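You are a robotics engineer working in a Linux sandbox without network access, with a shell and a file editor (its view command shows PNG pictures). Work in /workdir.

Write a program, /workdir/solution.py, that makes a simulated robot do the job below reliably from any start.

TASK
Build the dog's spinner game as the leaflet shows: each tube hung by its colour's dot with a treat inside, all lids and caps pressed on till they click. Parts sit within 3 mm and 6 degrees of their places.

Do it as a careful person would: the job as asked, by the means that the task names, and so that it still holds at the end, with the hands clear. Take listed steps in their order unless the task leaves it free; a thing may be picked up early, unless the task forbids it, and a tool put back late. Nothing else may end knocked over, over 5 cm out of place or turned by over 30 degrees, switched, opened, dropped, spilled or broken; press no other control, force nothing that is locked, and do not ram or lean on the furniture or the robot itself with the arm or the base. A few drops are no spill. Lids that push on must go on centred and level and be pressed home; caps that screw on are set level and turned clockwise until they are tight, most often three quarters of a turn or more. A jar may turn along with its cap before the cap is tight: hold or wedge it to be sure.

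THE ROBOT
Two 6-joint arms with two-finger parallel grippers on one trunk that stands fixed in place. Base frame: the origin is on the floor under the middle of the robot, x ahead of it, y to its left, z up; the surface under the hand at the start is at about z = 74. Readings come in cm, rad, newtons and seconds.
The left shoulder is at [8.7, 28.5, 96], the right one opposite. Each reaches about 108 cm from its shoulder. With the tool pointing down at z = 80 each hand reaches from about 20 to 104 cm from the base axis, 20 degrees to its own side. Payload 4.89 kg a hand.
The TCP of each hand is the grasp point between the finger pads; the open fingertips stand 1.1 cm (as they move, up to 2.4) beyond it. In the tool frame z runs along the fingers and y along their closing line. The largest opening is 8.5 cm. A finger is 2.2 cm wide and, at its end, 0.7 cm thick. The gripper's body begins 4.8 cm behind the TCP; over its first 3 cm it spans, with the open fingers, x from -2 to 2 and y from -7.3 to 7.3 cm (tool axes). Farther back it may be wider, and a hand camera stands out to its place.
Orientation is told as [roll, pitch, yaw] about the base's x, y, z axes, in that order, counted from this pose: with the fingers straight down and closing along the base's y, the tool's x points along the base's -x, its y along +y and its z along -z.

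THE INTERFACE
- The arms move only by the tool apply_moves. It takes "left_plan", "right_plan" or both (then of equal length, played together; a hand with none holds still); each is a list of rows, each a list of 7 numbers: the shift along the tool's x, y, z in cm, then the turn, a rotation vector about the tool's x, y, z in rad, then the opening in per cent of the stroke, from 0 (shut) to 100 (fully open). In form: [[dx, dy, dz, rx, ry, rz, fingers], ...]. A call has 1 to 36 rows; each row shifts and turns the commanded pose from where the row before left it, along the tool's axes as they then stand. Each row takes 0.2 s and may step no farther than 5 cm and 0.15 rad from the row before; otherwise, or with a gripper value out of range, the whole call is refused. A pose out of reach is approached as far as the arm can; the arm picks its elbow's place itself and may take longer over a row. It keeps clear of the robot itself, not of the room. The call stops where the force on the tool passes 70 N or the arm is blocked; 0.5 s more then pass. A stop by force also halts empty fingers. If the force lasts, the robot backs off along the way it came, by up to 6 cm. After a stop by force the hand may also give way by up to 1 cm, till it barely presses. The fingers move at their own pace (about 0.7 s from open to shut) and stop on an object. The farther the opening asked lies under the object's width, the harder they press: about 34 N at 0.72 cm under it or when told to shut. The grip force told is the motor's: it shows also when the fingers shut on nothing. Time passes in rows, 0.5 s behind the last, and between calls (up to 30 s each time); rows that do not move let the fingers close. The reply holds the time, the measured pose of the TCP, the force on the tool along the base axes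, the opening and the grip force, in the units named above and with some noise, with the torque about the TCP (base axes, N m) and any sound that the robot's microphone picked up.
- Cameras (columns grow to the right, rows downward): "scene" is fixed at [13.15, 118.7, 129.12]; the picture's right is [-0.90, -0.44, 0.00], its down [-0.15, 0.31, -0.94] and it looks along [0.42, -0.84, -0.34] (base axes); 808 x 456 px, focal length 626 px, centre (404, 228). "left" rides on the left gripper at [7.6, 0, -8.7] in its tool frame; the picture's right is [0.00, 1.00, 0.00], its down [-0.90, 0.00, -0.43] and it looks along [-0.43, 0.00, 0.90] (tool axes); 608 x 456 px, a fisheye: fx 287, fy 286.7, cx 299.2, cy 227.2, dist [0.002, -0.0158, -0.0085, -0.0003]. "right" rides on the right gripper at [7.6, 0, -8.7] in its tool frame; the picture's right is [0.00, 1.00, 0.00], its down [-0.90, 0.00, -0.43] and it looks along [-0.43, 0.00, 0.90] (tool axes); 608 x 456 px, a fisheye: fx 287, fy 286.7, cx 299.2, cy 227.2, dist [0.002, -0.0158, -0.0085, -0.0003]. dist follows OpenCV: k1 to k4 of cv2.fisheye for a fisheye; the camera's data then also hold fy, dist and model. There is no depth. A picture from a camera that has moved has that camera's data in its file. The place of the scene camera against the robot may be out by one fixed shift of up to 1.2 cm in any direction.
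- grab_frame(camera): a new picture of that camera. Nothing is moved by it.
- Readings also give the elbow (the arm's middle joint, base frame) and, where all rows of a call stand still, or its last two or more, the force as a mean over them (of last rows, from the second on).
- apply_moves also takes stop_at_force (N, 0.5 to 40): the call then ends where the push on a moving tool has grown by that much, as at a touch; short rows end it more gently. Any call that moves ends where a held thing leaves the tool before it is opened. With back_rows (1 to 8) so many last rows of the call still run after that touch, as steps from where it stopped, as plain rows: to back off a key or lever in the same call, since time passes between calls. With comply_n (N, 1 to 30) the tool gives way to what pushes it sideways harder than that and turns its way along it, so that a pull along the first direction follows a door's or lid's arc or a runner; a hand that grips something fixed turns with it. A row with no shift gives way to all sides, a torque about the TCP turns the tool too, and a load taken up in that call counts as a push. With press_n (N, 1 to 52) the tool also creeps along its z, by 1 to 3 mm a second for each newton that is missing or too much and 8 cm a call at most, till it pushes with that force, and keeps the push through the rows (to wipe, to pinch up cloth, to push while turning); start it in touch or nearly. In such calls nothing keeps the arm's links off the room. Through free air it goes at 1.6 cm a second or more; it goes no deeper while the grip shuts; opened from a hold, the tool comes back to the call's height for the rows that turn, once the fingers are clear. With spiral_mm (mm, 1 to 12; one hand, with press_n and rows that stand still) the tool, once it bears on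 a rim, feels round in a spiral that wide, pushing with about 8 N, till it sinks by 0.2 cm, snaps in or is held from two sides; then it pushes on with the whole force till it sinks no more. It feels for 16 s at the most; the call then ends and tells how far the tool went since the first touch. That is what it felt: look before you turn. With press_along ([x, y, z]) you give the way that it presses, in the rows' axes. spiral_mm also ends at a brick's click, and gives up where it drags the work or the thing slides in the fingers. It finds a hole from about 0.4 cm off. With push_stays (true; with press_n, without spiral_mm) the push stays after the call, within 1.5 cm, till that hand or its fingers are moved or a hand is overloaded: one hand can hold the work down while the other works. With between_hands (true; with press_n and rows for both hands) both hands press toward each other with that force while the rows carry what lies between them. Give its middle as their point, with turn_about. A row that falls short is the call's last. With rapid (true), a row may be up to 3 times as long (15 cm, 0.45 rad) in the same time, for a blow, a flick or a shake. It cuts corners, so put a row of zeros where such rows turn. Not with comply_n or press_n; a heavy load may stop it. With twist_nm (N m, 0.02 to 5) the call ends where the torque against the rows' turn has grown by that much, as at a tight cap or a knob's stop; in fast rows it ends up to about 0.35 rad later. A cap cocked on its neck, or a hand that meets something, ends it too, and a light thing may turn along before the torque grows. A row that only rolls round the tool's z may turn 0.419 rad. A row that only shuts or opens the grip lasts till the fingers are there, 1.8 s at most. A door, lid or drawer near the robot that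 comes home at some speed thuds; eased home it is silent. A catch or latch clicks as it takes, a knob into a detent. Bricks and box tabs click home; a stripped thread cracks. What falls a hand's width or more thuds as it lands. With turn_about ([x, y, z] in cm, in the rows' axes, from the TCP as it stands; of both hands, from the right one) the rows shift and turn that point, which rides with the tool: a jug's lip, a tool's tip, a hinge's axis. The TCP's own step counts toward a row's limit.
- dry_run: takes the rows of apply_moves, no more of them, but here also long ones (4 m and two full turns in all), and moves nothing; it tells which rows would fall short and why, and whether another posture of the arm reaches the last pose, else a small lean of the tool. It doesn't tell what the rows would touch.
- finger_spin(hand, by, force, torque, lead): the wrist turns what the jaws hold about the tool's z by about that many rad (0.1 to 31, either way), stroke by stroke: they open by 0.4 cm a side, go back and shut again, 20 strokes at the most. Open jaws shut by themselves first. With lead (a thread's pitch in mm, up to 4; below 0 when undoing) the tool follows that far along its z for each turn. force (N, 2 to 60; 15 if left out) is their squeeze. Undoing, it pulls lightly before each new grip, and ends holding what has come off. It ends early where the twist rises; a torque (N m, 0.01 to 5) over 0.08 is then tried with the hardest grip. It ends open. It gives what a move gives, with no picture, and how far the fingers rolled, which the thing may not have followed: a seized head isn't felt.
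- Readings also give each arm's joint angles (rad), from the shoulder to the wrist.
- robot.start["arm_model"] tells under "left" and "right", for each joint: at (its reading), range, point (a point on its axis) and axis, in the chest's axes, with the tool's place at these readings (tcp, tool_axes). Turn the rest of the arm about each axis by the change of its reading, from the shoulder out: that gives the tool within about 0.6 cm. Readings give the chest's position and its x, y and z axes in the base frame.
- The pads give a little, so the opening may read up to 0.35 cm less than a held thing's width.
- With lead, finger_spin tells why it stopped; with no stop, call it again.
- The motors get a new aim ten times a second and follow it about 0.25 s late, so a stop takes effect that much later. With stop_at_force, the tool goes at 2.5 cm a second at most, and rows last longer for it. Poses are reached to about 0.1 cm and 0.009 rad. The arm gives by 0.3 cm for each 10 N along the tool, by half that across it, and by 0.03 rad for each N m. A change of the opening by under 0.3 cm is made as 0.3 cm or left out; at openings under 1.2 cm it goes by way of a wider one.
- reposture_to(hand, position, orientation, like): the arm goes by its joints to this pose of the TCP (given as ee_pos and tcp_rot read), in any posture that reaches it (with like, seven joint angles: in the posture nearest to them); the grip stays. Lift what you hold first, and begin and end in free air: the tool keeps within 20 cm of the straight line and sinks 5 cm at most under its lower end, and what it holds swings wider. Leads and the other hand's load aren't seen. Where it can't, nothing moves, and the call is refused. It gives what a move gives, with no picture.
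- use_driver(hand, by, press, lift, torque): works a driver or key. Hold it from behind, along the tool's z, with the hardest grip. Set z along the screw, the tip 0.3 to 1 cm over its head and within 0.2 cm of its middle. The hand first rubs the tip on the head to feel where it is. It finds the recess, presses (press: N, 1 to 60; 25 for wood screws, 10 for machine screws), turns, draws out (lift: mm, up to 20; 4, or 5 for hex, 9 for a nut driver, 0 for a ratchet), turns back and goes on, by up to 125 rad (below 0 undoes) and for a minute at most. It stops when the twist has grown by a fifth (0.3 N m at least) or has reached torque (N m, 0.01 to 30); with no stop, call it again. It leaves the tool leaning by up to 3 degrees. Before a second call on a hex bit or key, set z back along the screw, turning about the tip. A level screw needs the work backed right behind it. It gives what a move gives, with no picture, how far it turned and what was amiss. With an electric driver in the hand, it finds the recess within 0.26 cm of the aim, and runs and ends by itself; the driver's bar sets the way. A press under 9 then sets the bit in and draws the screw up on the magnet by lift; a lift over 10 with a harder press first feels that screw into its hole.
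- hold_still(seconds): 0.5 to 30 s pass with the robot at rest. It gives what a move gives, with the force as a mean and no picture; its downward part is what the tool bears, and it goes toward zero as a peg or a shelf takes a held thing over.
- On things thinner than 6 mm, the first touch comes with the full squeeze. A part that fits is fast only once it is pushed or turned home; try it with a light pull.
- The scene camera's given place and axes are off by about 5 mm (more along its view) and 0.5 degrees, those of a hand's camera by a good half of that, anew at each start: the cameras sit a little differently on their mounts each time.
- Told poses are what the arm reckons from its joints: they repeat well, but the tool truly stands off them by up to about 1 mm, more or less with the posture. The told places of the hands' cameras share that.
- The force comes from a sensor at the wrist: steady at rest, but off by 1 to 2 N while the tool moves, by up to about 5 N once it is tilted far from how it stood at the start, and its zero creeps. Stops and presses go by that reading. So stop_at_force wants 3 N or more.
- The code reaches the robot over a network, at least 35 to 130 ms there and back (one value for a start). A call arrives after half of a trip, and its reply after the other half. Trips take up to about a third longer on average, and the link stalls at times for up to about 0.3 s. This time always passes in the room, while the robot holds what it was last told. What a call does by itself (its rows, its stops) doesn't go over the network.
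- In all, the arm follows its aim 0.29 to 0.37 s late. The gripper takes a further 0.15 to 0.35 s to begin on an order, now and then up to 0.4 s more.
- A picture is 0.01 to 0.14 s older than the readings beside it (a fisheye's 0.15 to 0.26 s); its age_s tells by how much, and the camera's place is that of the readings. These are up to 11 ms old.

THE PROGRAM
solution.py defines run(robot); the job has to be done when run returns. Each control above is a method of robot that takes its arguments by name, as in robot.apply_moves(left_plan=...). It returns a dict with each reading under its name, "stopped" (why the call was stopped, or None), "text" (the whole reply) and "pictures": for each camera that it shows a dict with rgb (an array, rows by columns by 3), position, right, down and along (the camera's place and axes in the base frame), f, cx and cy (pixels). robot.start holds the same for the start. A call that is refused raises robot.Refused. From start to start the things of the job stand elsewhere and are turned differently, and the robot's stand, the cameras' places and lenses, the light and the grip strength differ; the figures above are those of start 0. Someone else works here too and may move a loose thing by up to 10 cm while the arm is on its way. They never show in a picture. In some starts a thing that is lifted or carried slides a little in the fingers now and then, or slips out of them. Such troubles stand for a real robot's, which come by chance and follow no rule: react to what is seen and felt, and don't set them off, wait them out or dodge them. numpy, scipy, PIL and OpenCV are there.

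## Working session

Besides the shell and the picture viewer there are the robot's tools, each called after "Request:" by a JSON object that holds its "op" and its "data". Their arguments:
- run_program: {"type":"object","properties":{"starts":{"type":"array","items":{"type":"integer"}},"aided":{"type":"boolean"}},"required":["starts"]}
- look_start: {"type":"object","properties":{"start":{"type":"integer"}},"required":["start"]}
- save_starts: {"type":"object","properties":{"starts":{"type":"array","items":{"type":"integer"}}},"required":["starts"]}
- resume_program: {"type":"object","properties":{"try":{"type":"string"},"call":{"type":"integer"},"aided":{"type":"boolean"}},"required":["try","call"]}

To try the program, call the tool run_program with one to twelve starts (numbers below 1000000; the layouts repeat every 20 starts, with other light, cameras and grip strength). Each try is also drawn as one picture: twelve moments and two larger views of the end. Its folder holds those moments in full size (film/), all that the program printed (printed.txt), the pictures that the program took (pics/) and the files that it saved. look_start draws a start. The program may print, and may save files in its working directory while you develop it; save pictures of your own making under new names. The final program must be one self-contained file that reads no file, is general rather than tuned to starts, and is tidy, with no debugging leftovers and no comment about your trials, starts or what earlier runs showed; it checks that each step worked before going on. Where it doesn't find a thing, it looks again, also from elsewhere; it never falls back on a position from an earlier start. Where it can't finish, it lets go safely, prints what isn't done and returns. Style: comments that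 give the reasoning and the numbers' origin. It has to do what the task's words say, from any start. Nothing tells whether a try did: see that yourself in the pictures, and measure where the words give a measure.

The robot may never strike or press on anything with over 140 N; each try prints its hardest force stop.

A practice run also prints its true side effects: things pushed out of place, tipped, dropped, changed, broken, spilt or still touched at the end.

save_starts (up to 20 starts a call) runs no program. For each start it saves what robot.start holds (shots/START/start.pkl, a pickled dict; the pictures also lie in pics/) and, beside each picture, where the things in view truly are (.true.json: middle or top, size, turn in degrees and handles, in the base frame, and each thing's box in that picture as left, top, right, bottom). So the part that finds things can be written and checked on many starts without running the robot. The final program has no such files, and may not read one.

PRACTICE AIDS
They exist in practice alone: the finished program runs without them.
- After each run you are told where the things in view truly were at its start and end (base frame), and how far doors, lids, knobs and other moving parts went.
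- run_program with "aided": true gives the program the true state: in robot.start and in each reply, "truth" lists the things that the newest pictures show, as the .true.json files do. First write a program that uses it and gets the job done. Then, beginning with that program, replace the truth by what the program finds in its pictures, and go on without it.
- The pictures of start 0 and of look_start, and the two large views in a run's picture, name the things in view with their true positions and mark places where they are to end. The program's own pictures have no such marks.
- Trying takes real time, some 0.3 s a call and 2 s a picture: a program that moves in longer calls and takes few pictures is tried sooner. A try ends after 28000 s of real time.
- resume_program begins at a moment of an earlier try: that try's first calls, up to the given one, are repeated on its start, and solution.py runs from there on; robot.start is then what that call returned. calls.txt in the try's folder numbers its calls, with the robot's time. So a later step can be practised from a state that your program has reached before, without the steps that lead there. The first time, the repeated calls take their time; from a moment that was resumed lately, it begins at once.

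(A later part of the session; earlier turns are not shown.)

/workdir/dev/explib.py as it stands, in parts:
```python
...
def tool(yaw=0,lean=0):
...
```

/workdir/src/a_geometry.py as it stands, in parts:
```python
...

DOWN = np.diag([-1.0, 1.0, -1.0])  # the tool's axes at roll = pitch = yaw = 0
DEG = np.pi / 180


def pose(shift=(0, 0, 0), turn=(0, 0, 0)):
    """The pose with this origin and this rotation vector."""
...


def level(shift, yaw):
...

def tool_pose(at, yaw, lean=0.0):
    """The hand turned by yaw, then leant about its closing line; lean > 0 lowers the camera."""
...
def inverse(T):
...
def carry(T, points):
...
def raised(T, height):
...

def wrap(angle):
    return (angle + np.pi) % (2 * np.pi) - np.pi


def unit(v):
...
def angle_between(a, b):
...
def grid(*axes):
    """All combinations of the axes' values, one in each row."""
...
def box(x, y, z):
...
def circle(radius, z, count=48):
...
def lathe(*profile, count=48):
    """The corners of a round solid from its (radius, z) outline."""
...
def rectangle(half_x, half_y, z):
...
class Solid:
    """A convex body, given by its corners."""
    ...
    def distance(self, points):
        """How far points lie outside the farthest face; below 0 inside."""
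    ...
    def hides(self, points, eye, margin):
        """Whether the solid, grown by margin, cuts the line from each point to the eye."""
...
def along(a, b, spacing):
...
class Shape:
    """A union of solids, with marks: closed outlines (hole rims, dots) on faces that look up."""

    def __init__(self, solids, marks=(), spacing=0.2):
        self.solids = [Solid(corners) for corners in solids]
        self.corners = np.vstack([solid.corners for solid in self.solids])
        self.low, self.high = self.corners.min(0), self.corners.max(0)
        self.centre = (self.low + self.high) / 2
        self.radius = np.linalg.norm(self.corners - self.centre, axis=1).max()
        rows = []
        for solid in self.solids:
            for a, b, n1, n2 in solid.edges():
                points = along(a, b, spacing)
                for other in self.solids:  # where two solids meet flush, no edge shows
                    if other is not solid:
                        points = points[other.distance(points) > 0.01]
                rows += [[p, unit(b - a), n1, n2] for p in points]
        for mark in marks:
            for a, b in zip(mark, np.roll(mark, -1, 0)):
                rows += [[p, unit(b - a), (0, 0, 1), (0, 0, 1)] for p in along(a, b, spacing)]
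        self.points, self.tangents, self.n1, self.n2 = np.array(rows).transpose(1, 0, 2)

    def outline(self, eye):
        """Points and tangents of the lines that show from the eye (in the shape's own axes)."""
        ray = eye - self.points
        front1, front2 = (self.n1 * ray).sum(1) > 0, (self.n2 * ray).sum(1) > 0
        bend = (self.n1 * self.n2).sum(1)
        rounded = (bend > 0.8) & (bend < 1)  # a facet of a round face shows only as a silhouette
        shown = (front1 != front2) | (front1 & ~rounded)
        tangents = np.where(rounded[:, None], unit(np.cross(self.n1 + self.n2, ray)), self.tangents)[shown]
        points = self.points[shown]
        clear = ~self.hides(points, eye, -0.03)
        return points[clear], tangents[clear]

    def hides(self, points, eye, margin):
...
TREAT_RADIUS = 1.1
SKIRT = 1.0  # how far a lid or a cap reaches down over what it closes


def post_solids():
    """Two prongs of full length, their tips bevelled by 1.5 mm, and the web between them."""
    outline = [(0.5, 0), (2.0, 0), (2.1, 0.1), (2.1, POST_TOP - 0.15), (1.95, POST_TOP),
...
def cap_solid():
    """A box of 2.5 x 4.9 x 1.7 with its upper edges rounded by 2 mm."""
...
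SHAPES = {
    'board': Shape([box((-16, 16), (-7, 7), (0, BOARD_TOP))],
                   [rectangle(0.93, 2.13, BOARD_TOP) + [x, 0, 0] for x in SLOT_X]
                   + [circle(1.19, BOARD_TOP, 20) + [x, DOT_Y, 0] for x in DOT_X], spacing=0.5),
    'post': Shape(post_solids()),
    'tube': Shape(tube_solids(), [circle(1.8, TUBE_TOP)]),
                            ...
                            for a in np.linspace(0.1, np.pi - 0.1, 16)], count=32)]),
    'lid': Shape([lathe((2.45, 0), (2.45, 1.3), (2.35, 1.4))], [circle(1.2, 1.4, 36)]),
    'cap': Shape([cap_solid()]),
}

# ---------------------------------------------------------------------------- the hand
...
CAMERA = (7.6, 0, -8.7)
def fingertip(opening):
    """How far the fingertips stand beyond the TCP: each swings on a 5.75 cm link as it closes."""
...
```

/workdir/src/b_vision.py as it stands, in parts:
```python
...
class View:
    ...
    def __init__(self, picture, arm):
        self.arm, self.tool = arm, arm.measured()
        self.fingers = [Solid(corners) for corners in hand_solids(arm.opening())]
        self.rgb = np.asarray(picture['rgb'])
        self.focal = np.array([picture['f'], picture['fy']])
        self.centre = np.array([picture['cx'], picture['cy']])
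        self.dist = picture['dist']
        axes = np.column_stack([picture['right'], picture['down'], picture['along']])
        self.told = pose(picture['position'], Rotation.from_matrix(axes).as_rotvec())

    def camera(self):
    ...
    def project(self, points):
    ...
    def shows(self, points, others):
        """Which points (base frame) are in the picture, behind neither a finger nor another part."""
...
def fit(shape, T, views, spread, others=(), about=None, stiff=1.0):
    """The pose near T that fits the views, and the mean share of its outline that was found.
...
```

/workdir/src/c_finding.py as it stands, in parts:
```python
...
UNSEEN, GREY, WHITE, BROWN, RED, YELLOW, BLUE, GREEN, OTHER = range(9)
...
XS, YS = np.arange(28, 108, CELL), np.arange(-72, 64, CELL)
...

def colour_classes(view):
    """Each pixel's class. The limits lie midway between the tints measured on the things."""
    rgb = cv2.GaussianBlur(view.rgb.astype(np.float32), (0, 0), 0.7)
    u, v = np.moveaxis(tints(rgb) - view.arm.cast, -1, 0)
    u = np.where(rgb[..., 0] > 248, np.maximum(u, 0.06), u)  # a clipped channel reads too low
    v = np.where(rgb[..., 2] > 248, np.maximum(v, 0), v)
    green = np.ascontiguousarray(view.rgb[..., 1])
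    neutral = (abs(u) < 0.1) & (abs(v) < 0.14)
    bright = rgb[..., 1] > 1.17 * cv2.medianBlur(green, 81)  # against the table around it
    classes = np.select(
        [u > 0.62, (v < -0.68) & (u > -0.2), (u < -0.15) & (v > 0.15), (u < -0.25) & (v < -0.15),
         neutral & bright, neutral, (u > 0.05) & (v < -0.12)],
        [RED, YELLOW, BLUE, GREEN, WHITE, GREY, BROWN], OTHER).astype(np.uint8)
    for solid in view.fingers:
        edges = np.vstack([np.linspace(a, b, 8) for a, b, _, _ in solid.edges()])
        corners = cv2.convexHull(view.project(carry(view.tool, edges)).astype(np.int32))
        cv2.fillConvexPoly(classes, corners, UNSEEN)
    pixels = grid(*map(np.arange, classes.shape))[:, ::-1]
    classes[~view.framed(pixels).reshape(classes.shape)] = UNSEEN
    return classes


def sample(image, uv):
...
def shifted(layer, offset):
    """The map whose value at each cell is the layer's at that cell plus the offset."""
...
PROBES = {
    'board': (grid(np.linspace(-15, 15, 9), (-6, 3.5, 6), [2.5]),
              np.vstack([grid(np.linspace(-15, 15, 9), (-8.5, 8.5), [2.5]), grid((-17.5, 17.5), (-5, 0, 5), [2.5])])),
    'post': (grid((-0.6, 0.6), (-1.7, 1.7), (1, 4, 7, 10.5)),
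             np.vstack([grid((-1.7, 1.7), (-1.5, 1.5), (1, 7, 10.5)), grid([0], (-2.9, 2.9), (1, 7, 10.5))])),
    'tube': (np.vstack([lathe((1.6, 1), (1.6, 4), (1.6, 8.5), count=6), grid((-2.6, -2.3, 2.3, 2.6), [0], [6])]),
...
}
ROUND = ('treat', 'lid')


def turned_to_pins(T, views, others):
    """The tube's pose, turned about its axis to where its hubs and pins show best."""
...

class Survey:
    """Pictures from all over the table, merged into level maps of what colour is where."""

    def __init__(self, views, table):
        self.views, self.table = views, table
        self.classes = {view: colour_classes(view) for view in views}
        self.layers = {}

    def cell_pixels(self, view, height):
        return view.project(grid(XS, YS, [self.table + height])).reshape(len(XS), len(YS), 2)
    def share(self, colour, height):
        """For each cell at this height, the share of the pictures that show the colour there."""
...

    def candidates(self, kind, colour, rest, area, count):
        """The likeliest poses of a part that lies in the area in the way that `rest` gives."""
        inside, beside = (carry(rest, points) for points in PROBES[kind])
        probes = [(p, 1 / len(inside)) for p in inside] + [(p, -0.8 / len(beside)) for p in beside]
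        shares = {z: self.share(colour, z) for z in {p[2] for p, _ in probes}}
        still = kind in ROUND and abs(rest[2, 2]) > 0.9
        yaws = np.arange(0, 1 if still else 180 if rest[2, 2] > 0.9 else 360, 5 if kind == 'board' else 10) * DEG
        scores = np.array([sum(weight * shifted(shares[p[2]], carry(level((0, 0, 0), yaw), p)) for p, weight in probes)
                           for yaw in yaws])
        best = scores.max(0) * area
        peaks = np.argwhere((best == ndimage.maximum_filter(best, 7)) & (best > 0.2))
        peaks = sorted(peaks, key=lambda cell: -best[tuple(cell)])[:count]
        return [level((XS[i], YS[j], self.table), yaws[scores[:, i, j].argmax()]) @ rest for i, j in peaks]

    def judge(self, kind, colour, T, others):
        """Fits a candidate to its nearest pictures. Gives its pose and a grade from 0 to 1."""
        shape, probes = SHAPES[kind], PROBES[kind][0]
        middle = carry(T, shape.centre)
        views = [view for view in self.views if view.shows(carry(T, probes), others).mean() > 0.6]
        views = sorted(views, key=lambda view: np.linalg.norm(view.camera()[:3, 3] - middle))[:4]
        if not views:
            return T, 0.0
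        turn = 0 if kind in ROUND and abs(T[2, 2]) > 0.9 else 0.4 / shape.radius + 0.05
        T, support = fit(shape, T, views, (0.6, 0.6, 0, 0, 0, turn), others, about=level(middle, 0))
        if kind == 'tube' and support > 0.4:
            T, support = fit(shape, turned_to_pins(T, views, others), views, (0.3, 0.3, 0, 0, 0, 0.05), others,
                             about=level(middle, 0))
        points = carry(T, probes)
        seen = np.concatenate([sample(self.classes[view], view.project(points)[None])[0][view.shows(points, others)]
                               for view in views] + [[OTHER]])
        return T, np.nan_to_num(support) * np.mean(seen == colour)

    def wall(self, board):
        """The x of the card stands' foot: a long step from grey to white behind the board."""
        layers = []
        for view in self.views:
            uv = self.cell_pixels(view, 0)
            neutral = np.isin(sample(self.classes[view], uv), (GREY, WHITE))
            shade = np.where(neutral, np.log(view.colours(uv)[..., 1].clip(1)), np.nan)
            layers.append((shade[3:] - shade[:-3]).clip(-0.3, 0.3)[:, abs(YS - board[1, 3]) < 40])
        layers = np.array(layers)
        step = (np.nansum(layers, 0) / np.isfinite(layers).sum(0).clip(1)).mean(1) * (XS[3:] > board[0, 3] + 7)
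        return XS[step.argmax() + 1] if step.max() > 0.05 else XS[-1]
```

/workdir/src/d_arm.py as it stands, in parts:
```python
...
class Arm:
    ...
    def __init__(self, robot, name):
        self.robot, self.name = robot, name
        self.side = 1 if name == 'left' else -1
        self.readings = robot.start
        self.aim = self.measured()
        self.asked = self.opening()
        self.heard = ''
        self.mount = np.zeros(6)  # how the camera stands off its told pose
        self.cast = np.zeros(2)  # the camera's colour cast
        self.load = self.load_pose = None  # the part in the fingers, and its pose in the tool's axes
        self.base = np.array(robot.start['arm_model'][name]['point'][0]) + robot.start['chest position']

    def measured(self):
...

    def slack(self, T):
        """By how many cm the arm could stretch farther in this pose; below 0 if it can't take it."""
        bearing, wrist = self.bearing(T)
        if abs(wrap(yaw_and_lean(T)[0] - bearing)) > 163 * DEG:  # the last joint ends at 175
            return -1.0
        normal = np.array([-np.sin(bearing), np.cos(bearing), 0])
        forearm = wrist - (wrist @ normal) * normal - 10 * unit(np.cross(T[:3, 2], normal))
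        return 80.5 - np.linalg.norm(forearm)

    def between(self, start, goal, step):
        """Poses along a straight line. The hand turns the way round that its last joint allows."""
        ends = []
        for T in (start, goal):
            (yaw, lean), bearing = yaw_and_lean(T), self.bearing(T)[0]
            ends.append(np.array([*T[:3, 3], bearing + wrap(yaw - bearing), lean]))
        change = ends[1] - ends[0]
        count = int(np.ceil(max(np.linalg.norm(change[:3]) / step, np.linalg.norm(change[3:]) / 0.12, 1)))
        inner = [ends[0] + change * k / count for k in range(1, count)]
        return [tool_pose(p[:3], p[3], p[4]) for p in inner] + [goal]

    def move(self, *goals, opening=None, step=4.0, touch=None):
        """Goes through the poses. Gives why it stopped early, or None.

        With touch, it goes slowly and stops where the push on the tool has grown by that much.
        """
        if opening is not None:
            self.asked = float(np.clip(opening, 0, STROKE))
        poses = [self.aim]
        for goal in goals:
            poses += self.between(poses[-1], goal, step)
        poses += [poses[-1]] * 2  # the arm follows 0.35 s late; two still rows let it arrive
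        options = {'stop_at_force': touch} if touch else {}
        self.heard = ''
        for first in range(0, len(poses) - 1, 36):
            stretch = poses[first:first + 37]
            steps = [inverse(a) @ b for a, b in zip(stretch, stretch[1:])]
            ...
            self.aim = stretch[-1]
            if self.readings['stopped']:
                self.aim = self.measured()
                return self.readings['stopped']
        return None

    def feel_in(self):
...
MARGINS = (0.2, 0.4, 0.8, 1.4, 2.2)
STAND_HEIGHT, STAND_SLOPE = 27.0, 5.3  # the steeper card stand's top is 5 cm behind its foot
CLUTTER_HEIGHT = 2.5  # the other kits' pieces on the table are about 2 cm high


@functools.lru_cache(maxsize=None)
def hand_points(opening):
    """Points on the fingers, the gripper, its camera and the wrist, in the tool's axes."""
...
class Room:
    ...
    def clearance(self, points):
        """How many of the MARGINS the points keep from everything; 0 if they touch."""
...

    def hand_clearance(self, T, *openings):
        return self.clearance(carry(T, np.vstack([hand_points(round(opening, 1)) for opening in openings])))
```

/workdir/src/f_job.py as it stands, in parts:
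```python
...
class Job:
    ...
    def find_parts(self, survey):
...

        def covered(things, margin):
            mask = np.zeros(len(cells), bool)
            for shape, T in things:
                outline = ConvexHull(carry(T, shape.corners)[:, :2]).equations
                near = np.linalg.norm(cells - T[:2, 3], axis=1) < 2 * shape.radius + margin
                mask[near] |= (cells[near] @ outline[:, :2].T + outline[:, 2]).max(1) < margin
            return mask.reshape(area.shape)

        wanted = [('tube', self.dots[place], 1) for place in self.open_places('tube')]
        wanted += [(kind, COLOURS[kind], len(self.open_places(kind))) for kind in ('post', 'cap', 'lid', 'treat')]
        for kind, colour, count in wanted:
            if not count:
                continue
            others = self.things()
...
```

```bash
cd /workdir; cp -r src dev/src_v1
python3 - <<'E'
import re
p='src/a_geometry.py'; s=open(p).read()
s=s.replace('''def wrap(angle):
    return (angle + np.pi) % (2 * np.pi) - np.pi
''','''def spun(T, angle, about):
    """The pose turned about the upright through a point."""
    return level(about, angle) @ pose(-np.asarray(about)) @ T


def heading(yaw):
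    return np.array([np.cos(yaw), np.sin(yaw), 0])


def yaw_of(direction):
    return np.arctan2(direction[1], direction[0])


def wrap(angle, period=2 * np.pi):
    return (angle + period / 2) % period - period / 2
''')
s=s.replace('''DOWN = np.diag([-1.0, 1.0, -1.0])  # the tool's axes at roll = pitch = yaw = 0
''','''DOWN = np.diag([-1.0, 1.0, -1.0])  # the tool's axes at roll = pitch = yaw = 0
UP = np.array([0.0, 0.0, 1.0])
''')
s=s.replace('''    """A union of solids, with marks: closed outlines (hole rims, dots) on faces that look up."""

    def __init__(self, solids, marks=(), spacing=0.2):''','''    """A union of solids, with closed outlines (hole rims, dots) that show from above or from below."""

    def __init__(self, solids, above=(), below=(), spacing=0.2):''')
s=s.replace('''        for mark in marks:
            for a, b in zip(mark, np.roll(mark, -1, 0)):
                rows += [[p, unit(b - a), (0, 0, 1), (0, 0, 1)] for p in along(a, b, spacing)]
        self.points, self.tangents, self.n1, self.n2 = np.array(rows).transpose(1, 0, 2)
''','''        for mark, normal in [(mark, UP) for mark in above] + [(mark, -UP) for mark in below]:
            for a, b in zip(mark, np.roll(mark, -1, 0)):
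                rows += [[p, unit(b - a), normal, normal] for p in along(a, b, spacing)]
        self.points, self.tangents, self.n1, self.n2 = np.array(rows).transpose(1, 0, 2)
        self.in_hollow = self.solids[0].distance(self.points) < -0.1
''')
s=s.replace("clear = ~self.hides(points, eye, -0.03)","clear = ~self.hides(points, eye, -0.03) | self.in_hollow[shown]")
s=s.replace('''SKIRT = 1.0  # how far a lid or a cap reaches down over what it closes
''','''SKIRT = 1.0  # how far a lid or a cap reaches down over what it closes
SKIRT_RADIUS = 2.2  # inside a lid, 1 mm clear of the tube
# Tubes and lids look round, but to the jaws they have twelve flats, with a corner on their x axis.
FACET = 30 * DEG
''')
s=s.replace('''[circle(1.2, 1.4, 36)]),
    'cap': Shape([cap_solid()]),
}
''','''[circle(1.2, 1.4, 36)],
                 [circle(SKIRT_RADIUS, 0), circle(1.2, SKIRT, 36)]),
    'cap': Shape([cap_solid()], below=[rectangle(1.0, 2.2, 0)]),
}


def resting(kind, turn):
    """The pose of a part that is turned so and lies on the plane z = 0, its middle over the origin."""
    shape, T = SHAPES[kind], pose(turn=turn)
    return pose((*-carry(T, shape.centre)[:2], -carry(T, shape.corners)[:, 2].min())) @ T


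# How a part can come to rest: as it is laid out, or turned about its x or y by so many degrees.
# 76 and 104 are for one end propped up on the board or on a small part.
RESTS = {kind: [resting(kind, (x * DEG, y * DEG, 0)) for x, y in [(0, 0)] + turns] for kind, turns in {
    'post': [(0, 90), (90, 0), (0, 76), (0, 104)],
    'tube': [(90, 0), (76, 0), (104, 0)],
    'treat': [],
    'lid': [(180, 0), (90, 0)],
    'cap': [(180, 0), (90, 0), (0, 90)],
}.items()}
''')
open(p,'w').write(s)

p='src/b_vision.py'; s=open(p).read()
s=s.replace('''        self.arm, self.tool = arm, arm.measured()
        self.fingers''','''        self.arm, self.tool = arm, arm.measured()
        # The camera's told place is off by a shift that is fixed in the base frame. The mean of how
        # it stands to the told TCP gives that shift, and then the TCP at the moment of the picture.
        arm.offsets.append(picture['position'] - carry(self.tool, CAMERA))
        position = picture['position'] - np.mean(arm.offsets, 0)
        self.tool[:3, 3] = position - self.tool[:3, :3] @ CAMERA
        self.fingers''')
s=s.replace("self.told = pose(picture['position'], Rotation","self.told = pose(position, Rotation")
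open(p,'w').write(s)

p='src/d_arm.py'; s=open(p).read()
s=s.replace('''        self.mount = np.zeros(6)  # how the camera stands off its told pose
        self.cast = np.zeros(2)  # the camera's colour cast
        self.load = self.load_pose = None  # the part in the fingers, and its pose in the tool's axes
''','''        self.offsets = []  # for each picture, how the camera's told place stood to the told TCP
        self.mount = np.zeros(6)  # how the camera stands off its told pose
        self.cast = None  # the camera's colour cast
        self.load = self.load_pose = None  # the part in the fingers, and its pose in the tool's axes
        self.taken_at = None  # the tool's pose when it took the load
''')
a=s.index("    def slack(self, T):"); b=s.index("    def between(self")
s=s[:a]+'''    def wrist_joints(self, T):
        """The centres of the wrist's three housings, from the hand back to the forearm."""
        bearing, wrist = self.bearing(T)
        normal = heading(bearing + np.pi / 2)
        middle = wrist - 10 * unit(np.cross(T[:3, 2], normal))
        return self.base + [wrist, middle, middle - (wrist @ normal) * normal]

    def slack(self, T):
        """By how many cm the arm could stretch farther in this pose; below 0 if it can't take it."""
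        wrist, middle, forearm = self.wrist_joints(T)
        if angle_between(T[:3, 0], unit(middle - wrist)) > 163 * DEG:  # the last joint ends at 175
            return -1.0
        return 80.5 - np.linalg.norm(forearm - self.base)

    def body(self, T, *openings):
        """Points on the hand, at these openings, and on the wrist."""
        hand = carry(T, np.vstack([hand_points(round(opening, 1)) for opening in openings]))
        return np.vstack([hand, *(self.wrist_joints(T)[:, None] + HOUSING)])

'''+s[b:]
s=s.replace('''            if self.readings['stopped']:
                self.aim = self.measured()
                return self.readings['stopped']
        return None
''','''            stopped = self.readings['stopped']
            if stopped:
                self.aim = self.measured()
                if 'left the tool' in stopped and not self.load:  # the empty fingers only came off something
                    return self.move(*goals[-1:], step=step, touch=touch)
                return stopped
        return None
''')
s=s.replace('''    def hand_clearance(self, T, *openings):
        return self.clearance(carry(T, np.vstack([hand_points(round(opening, 1)) for opening in openings])))
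''','').rstrip('\n')+'\n'
s=s.replace('''CLUTTER_HEIGHT = 2.5  # the other kits' pieces on the table are about 2 cm high
''','''CLUTTER_HEIGHT = 2.5  # the other kits' pieces on the table are about 2 cm high
HOUSING = lathe((2, -5.7), (4.2, -4.2), (6, 0), count=16)  # the lower half of a ball round a wrist joint
''')
open(p,'w').write(s)

p='src/c_finding.py'; s=open(p).read()
s=s.replace('''def colour_classes(view):''','''@functools.lru_cache(maxsize=64)
def colour_classes(view):''')
s=s.replace('''ROUND = ('treat', 'lid')
''','''

def is_round(kind, T):
    """Whether a part in this pose looks the same when it is turned about the upright."""
    return kind == 'treat' or kind == 'lid' and abs(T[2, 2]) > 0.9


def probes(kind, rest):
    """The points within and beside a part that rests so."""
    inside, beside = (carry(rest, points) for points in PROBES[kind])
    if abs(rest[2, 2]) < 0.9:
        x, y, z = carry(rest, SHAPES[kind].corners).max(0)
        ring = rectangle(x + 0.9, y + 0.9, z)
        beside = np.vstack([along(ring[k - 1], ring[k], 3) for k in range(4)])
    return inside, beside
''')
a=s.index("    def candidates(self"); b=s.index("    def wall(self")
s=s[:a]+'''    def candidates(self, kind, colour, rest, area, count):
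        """The likeliest poses of a part that lies in the area in the way that `rest` gives."""
        if not area.any():
            return []
        inside, beside = probes(kind, rest)
        weighted = [(p, 1 / len(inside)) for p in inside] + [(p, -0.8 / len(beside)) for p in beside]
        shares = {z: self.share(colour, z) for z in {p[2] for p, _ in weighted}}
        yaws = np.arange(0, 1 if is_round(kind, rest) else 180, 5 if kind == 'board' else 10) * DEG
        if abs(rest[2, 2]) < 0.9:
            yaws = np.concatenate([yaws, yaws + np.pi])
        scores = np.array([sum(weight * shifted(shares[p[2]], carry(level((0, 0, 0), yaw), p))
                               for p, weight in weighted) for yaw in yaws])
        best = scores.max(0) * area
        peaks = np.argwhere((best == ndimage.maximum_filter(best, 7)) & (best > 0.2))
        peaks = sorted(peaks, key=lambda cell: -best[tuple(cell)])[:count]
        return [level((XS[i], YS[j], self.table), yaws[scores[:, i, j].argmax()]) @ rest for i, j in peaks]

    def nearest_views(self, kind, T, others):
        """The four nearest pictures that show most of a part in this pose."""
        points = carry(T, PROBES[kind][0])
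        views = [view for view in self.views if view.shows(points, others).mean() > 0.6]
        return sorted(views, key=lambda view: np.linalg.norm(view.camera()[:3, 3] - points.mean(0)))[:4]

    def judge(self, kind, colour, T, others):
        """Fits a candidate to its nearest pictures. Gives its pose and a grade from 0 to 1."""
        shape, views = SHAPES[kind], self.nearest_views(kind, T, others)
        if not views:
            return T, 0.0

        def refit(T, spread):
            return fit(shape, T, views, spread, others, about=level(carry(T, shape.centre), 0))

        T, support = refit(T, (0.6, 0.6, 0, 0, 0, 0 if is_round(kind, T) else 0.4 / shape.radius + 0.05))
        if kind == 'tube' and support > 0.4:
            T, support = refit(turned_to_pins(T, views, others), (0.3, 0.3, 0, 0, 0, 0.05))
        if T[2, 2] < 0.9 and support > 0.25:  # what has fallen may lie askew on something
            askew, better = refit(T, (0.3, 0.3, 0.6, 0.15, 0.15, 0.05 * (not is_round(kind, T))))
            if better > support + 0.08:
                T, support = askew, better
        points = carry(T, PROBES[kind][0])
        seen = np.concatenate([sample(self.classes[view], view.project(points)[None])[0][view.shows(points, others)]
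                               for view in views] + [[OTHER]])
        # A lid or cap that lies on its back shows all that it shows upright, and its hollow besides.
        return T, (np.nan_to_num(support) + 0.08 * (T[2, 2] < -0.9)) * np.mean(seen == colour)

    def search(self, kind, colour, places, count, others):
        """Poses and grades of parts that lie apart, the best first. places holds (rest, area) pairs."""
        shape, tried, found = SHAPES[kind], [], []
        for rest, area in places:
            for T in self.candidates(kind, colour, rest, area, count):
                turns = (0, np.pi) if abs(T[2, 2]) < 0.9 else (0,)  # the colours don't tell its ends apart
                tried += [self.judge(kind, colour, spun(T, turn, carry(T, shape.centre)), others) for turn in turns]
        for T, grade in sorted(tried, key=lambda entry: -entry[1]):
            within = carry(T, np.vstack([PROBES[kind][0], shape.centre]))
            if all(Solid(carry(U, shape.corners)).distance(within).min() > 0.2 for U, _ in found):
                found.append((T, grade))
        return found

'''+s[b:]
s=s.replace('''    def wall(self, board):''','''    def wall(self, board):''')
s=s.replace('''class Survey:
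''','''def covered(things, margin):
    """The cells that lie under these shapes or within the margin of them."""
    cells = grid(XS, YS)
    mask = np.zeros(len(cells), bool)
    for shape, T in things:
        outline = ConvexHull(carry(T, shape.corners)[:, :2]).equations
        near = np.linalg.norm(cells - T[:2, 3], axis=1) < 2 * shape.radius + margin
        mask[near] |= (cells[near] @ outline[:, :2].T + outline[:, 2]).max(1) < margin
    return mask.reshape(len(XS), len(YS))


class Survey:
''')
open(p,'w').write(s)
E
cat > src/e_plan.py <<'E'


# ---------------------------------------------------------------------------- parts and grips

STAGES = ('post', 'tube', 'treat', 'lid', 'cap')  # the leaflet's order
COUNTS = {'post': 4, 'tube': 3, 'treat': 3, 'lid': 3, 'cap': 4}
COLOURS = {'post': BROWN, 'treat': BROWN, 'lid': WHITE, 'cap': GREEN}
# Where a part is gripped: the height of that point on its axis, and how far behind the fingertips it lies.
GRIPS = {'post': (9.1, 1.9), 'tube': (7.4, 1.9), 'treat': (1.1, 0.7), 'lid': (0.85, 0.55), 'cap': (0.85, 0.55)}
LYING_TUBE_GRIP = (8.3, 0.55)  # here the fingers close along the pins, so they keep above the hubs
LEANS = np.array([0, 10, -10, 18, -18, 26, -26, 34]) * DEG
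# A quarter turn begins at one of these leans and ends at the other side's. Beyond 45 degrees
# one way the camera comes down on the table, and beyond 55 the other way the wrist does.
TURNING_LEANS = np.array([-55, -50, -45, 45, 40, 35]) * DEG
GAPS = (1.0, 0.45)  # between each finger and the part, on the way down: the usual and a tight one
RELEASE_GAP = 0.5
CRAMPED = (np.inf, 6, 3, 1, 0.3, 0)  # the cost of a pose by how many MARGINS it keeps


@dataclass(eq=False)
class Part:
    kind: str
    colour: int
    pose: np.ndarray
    place: int = None  # its number along the board once it is fitted

    @property
    def shape(self):
        return SHAPES[self.kind]

    @property
    def upright(self):
        return self.kind == 'treat' or self.pose[2, 2] > 0.97

    @property
    def round(self):
        return is_round(self.kind, self.pose)

    def middle(self):
        return carry(self.pose, self.shape.centre)

    def hold(self):
        """The point at which it is gripped, and how far behind the fingertips that lies."""
        height, depth = LYING_TUBE_GRIP if self.kind == 'tube' and not self.upright else GRIPS[self.kind]
        return carry(self.pose, (0, 0, height)), depth

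    def closing_lines(self):
        """The level directions along which the fingers can close on it, with its width there."""
        size = self.shape.high - self.shape.low
        if self.round:
            lines = [(heading(a), size[1]) for a in np.arange(0, 180, 15) * DEG]
        elif self.kind in ('post', 'cap'):
            lines = [(self.pose[:3, k], size[k]) for k in (0, 1) if abs(self.pose[2, k]) < 0.6]
        elif self.upright:  # on the flats next to crosswise: on its corners a tube can roll in the jaws
            lines = [(heading(yaw_of(self.pose[:3, 1]) + turn), 4.1) for turn in (FACET / 2, -FACET / 2)]
        else:
            lines = [(np.cross(self.pose[:3, 2], UP), size[1])]
        return [(sign * heading(yaw_of(line)), width) for line, width in lines for sign in (1, -1)]

    def rest_nearest(self, T):
        """The way of resting, over the origin, that takes the least turn from the pose T."""
        up = T[2, :3]  # the upright in the part's own axes
        if self.kind in ('tube', 'lid') and abs(up[2]) < 0.7:
            wanted = unit(up * [1, 1, 0])
        else:
            wanted = np.sign(up) * (abs(up) == abs(up).max())
        turned = T @ pose(turn=unit(np.cross(wanted, up)) * angle_between(wanted, up))
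        return resting(self.kind, Rotation.from_matrix(turned[:3, :3]).as_rotvec())


@dataclass
class Grip:
    """One way to take a part."""
    arm: Arm
    part: Part
    tool: np.ndarray
    width: float
    opening: float
    cost: float

    def in_hand(self):
        return inverse(self.tool) @ self.part.pose


@dataclass
class Plan:
    """A grip, and the poses to which it takes the part and the tool: at a place on the board or on the table."""
    grip: Grip
    goal: np.ndarray
    tool: np.ndarray
    cost: float
    place: int = None


def lift_for_tips(T, width, floor):
    """How much higher the tool must stand for its fingertips to keep 2.5 mm off the floor."""
    return max(0, floor + 0.25 - carry(T, box((-1.1, 1.1), [0], [fingertip(width)]))[:, 2].min())


def gripping_pose(part, closing, width, lean):
    """The tool's pose with the pads on the part's grip point, as far as what it lies on allows."""
    point, depth = part.hold()
    T = tool_pose(point, yaw_of(closing) - np.pi / 2, lean) @ pose((0, 0, depth - fingertip(width)))
    return raised(T, lift_for_tips(T, width, carry(part.pose, part.shape.corners)[:, 2].min()))


def turned_to_closing(goal, in_hand, closing):
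    """The goal of a round part, turned about the upright so that the fingers close along `closing`."""
    return spun(goal, yaw_of(closing) - yaw_of((goal @ inverse(in_hand))[:3, 1]), goal[:3, 3])
E
```

```text
(no output)
```

```bash
cd /workdir && ls -la . src dev && wc -l src/*.py
```

```text
.:
total 120
drwxr-xr-x  9 agent agent  4096 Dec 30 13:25 .
drwxr-xr-x 22 root  root   4096 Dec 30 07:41 ..
drwxr-xr-x  3 agent agent  4096 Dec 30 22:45 dev
drwxr-xr-x  2 agent agent  4096 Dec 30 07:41 pics
drwxr-xr-x 59 agent agent  4096 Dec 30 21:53 runs
drwxr-xr-x 22 agent agent  4096 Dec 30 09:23 shots
-rw-r--r--  1 agent agent 73990 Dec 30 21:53 solution.py
drwxr-xr-x  2 agent agent  4096 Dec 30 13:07 src
drwxr-xr-x  3 agent agent  4096 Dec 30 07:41 start0
-rw-r--r--  1 agent agent   489 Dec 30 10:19 tool_mont.py
drwxr-xr-x  2 agent agent  4096 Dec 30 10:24 v

dev:
total 168
drwxr-xr-x 3 agent agent  4096 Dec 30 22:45 .
drwxr-xr-x 9 agent agent  4096 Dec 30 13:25 ..
-rw-r--r-- 1 agent agent   309 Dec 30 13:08 build.py
-rw-r--r-- 1 agent agent  2533 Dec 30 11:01 col.py
-rw-r--r-- 1 agent agent  4400 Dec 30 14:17 debug.py
-rw-r--r-- 1 agent agent  2111 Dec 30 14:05 explib.py
-rw-r--r-- 1 agent agent 52489 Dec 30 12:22 layouts.pkl
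-rw-r--r-- 1 agent agent  1649 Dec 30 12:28 load.py
-rw-r--r-- 1 agent agent  1354 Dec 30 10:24 m1.py
-rw-r--r-- 1 agent agent  1884 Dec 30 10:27 m2.py
-rw-r--r-- 1 agent agent  1173 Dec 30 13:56 mkexp.py
-rw-r--r-- 1 agent agent   772 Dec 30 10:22 mont.py
-rw-r--r-- 1 agent agent  1608 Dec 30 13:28 replay.py
-rw-r--r-- 1 agent agent  5061 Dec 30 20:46 rig.py
-rw-r--r-- 1 agent agent  3821 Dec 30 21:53 rig2.py
drwxr-xr-x 2 agent agent  4096 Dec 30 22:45 src_v1
-rw-r--r-- 1 agent agent  1215 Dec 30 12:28 t1.py
-rw-r--r-- 1 agent agent  1314 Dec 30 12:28 t2.py
-rw-r--r-- 1 agent agent  1959 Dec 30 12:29 t3.py
-rw-r--r-- 1 agent agent   875 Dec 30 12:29 t4.py
-rw-r--r-- 1 agent agent  2157 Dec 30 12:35 t5.py
-rw-r--r-- 1 agent agent   457 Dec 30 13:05 t6.py
-rw-r--r-- 1 agent agent   412 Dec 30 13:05 t7.py
-rw-r--r-- 1 agent agent  1452 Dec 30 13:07 t8.py
-rw-r--r-- 1 agent agent   515 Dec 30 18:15 tl.py
-rw-r--r-- 1 agent agent   639 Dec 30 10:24 top.py
-rw-r--r-- 1 agent agent  1232 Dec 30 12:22 truth.py
-rw-r--r-- 1 agent agent  3231 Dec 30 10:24 v0.py

src:
total 92
drwxr-xr-x 2 agent agent  4096 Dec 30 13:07 .
drwxr-xr-x 9 agent agent  4096 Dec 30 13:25 ..
-rw-r--r-- 1 agent agent 11257 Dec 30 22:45 a_geometry.py
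-rw-r--r-- 1 agent agent  9112 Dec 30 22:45 b_vision.py
-rw-r--r-- 1 agent agent 11606 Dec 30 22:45 c_finding.py
-rw-r--r-- 1 agent agent  8990 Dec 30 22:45 d_arm.py
-rw-r--r-- 1 agent agent  4557 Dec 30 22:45 e_plan.py
-rw-r--r-- 1 agent agent 27098 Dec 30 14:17 f_job.py
  282 src/a_geometry.py
  184 src/b_vision.py
  219 src/c_finding.py
  177 src/d_arm.py
  109 src/e_plan.py
  530 src/f_job.py
 1501 total
```

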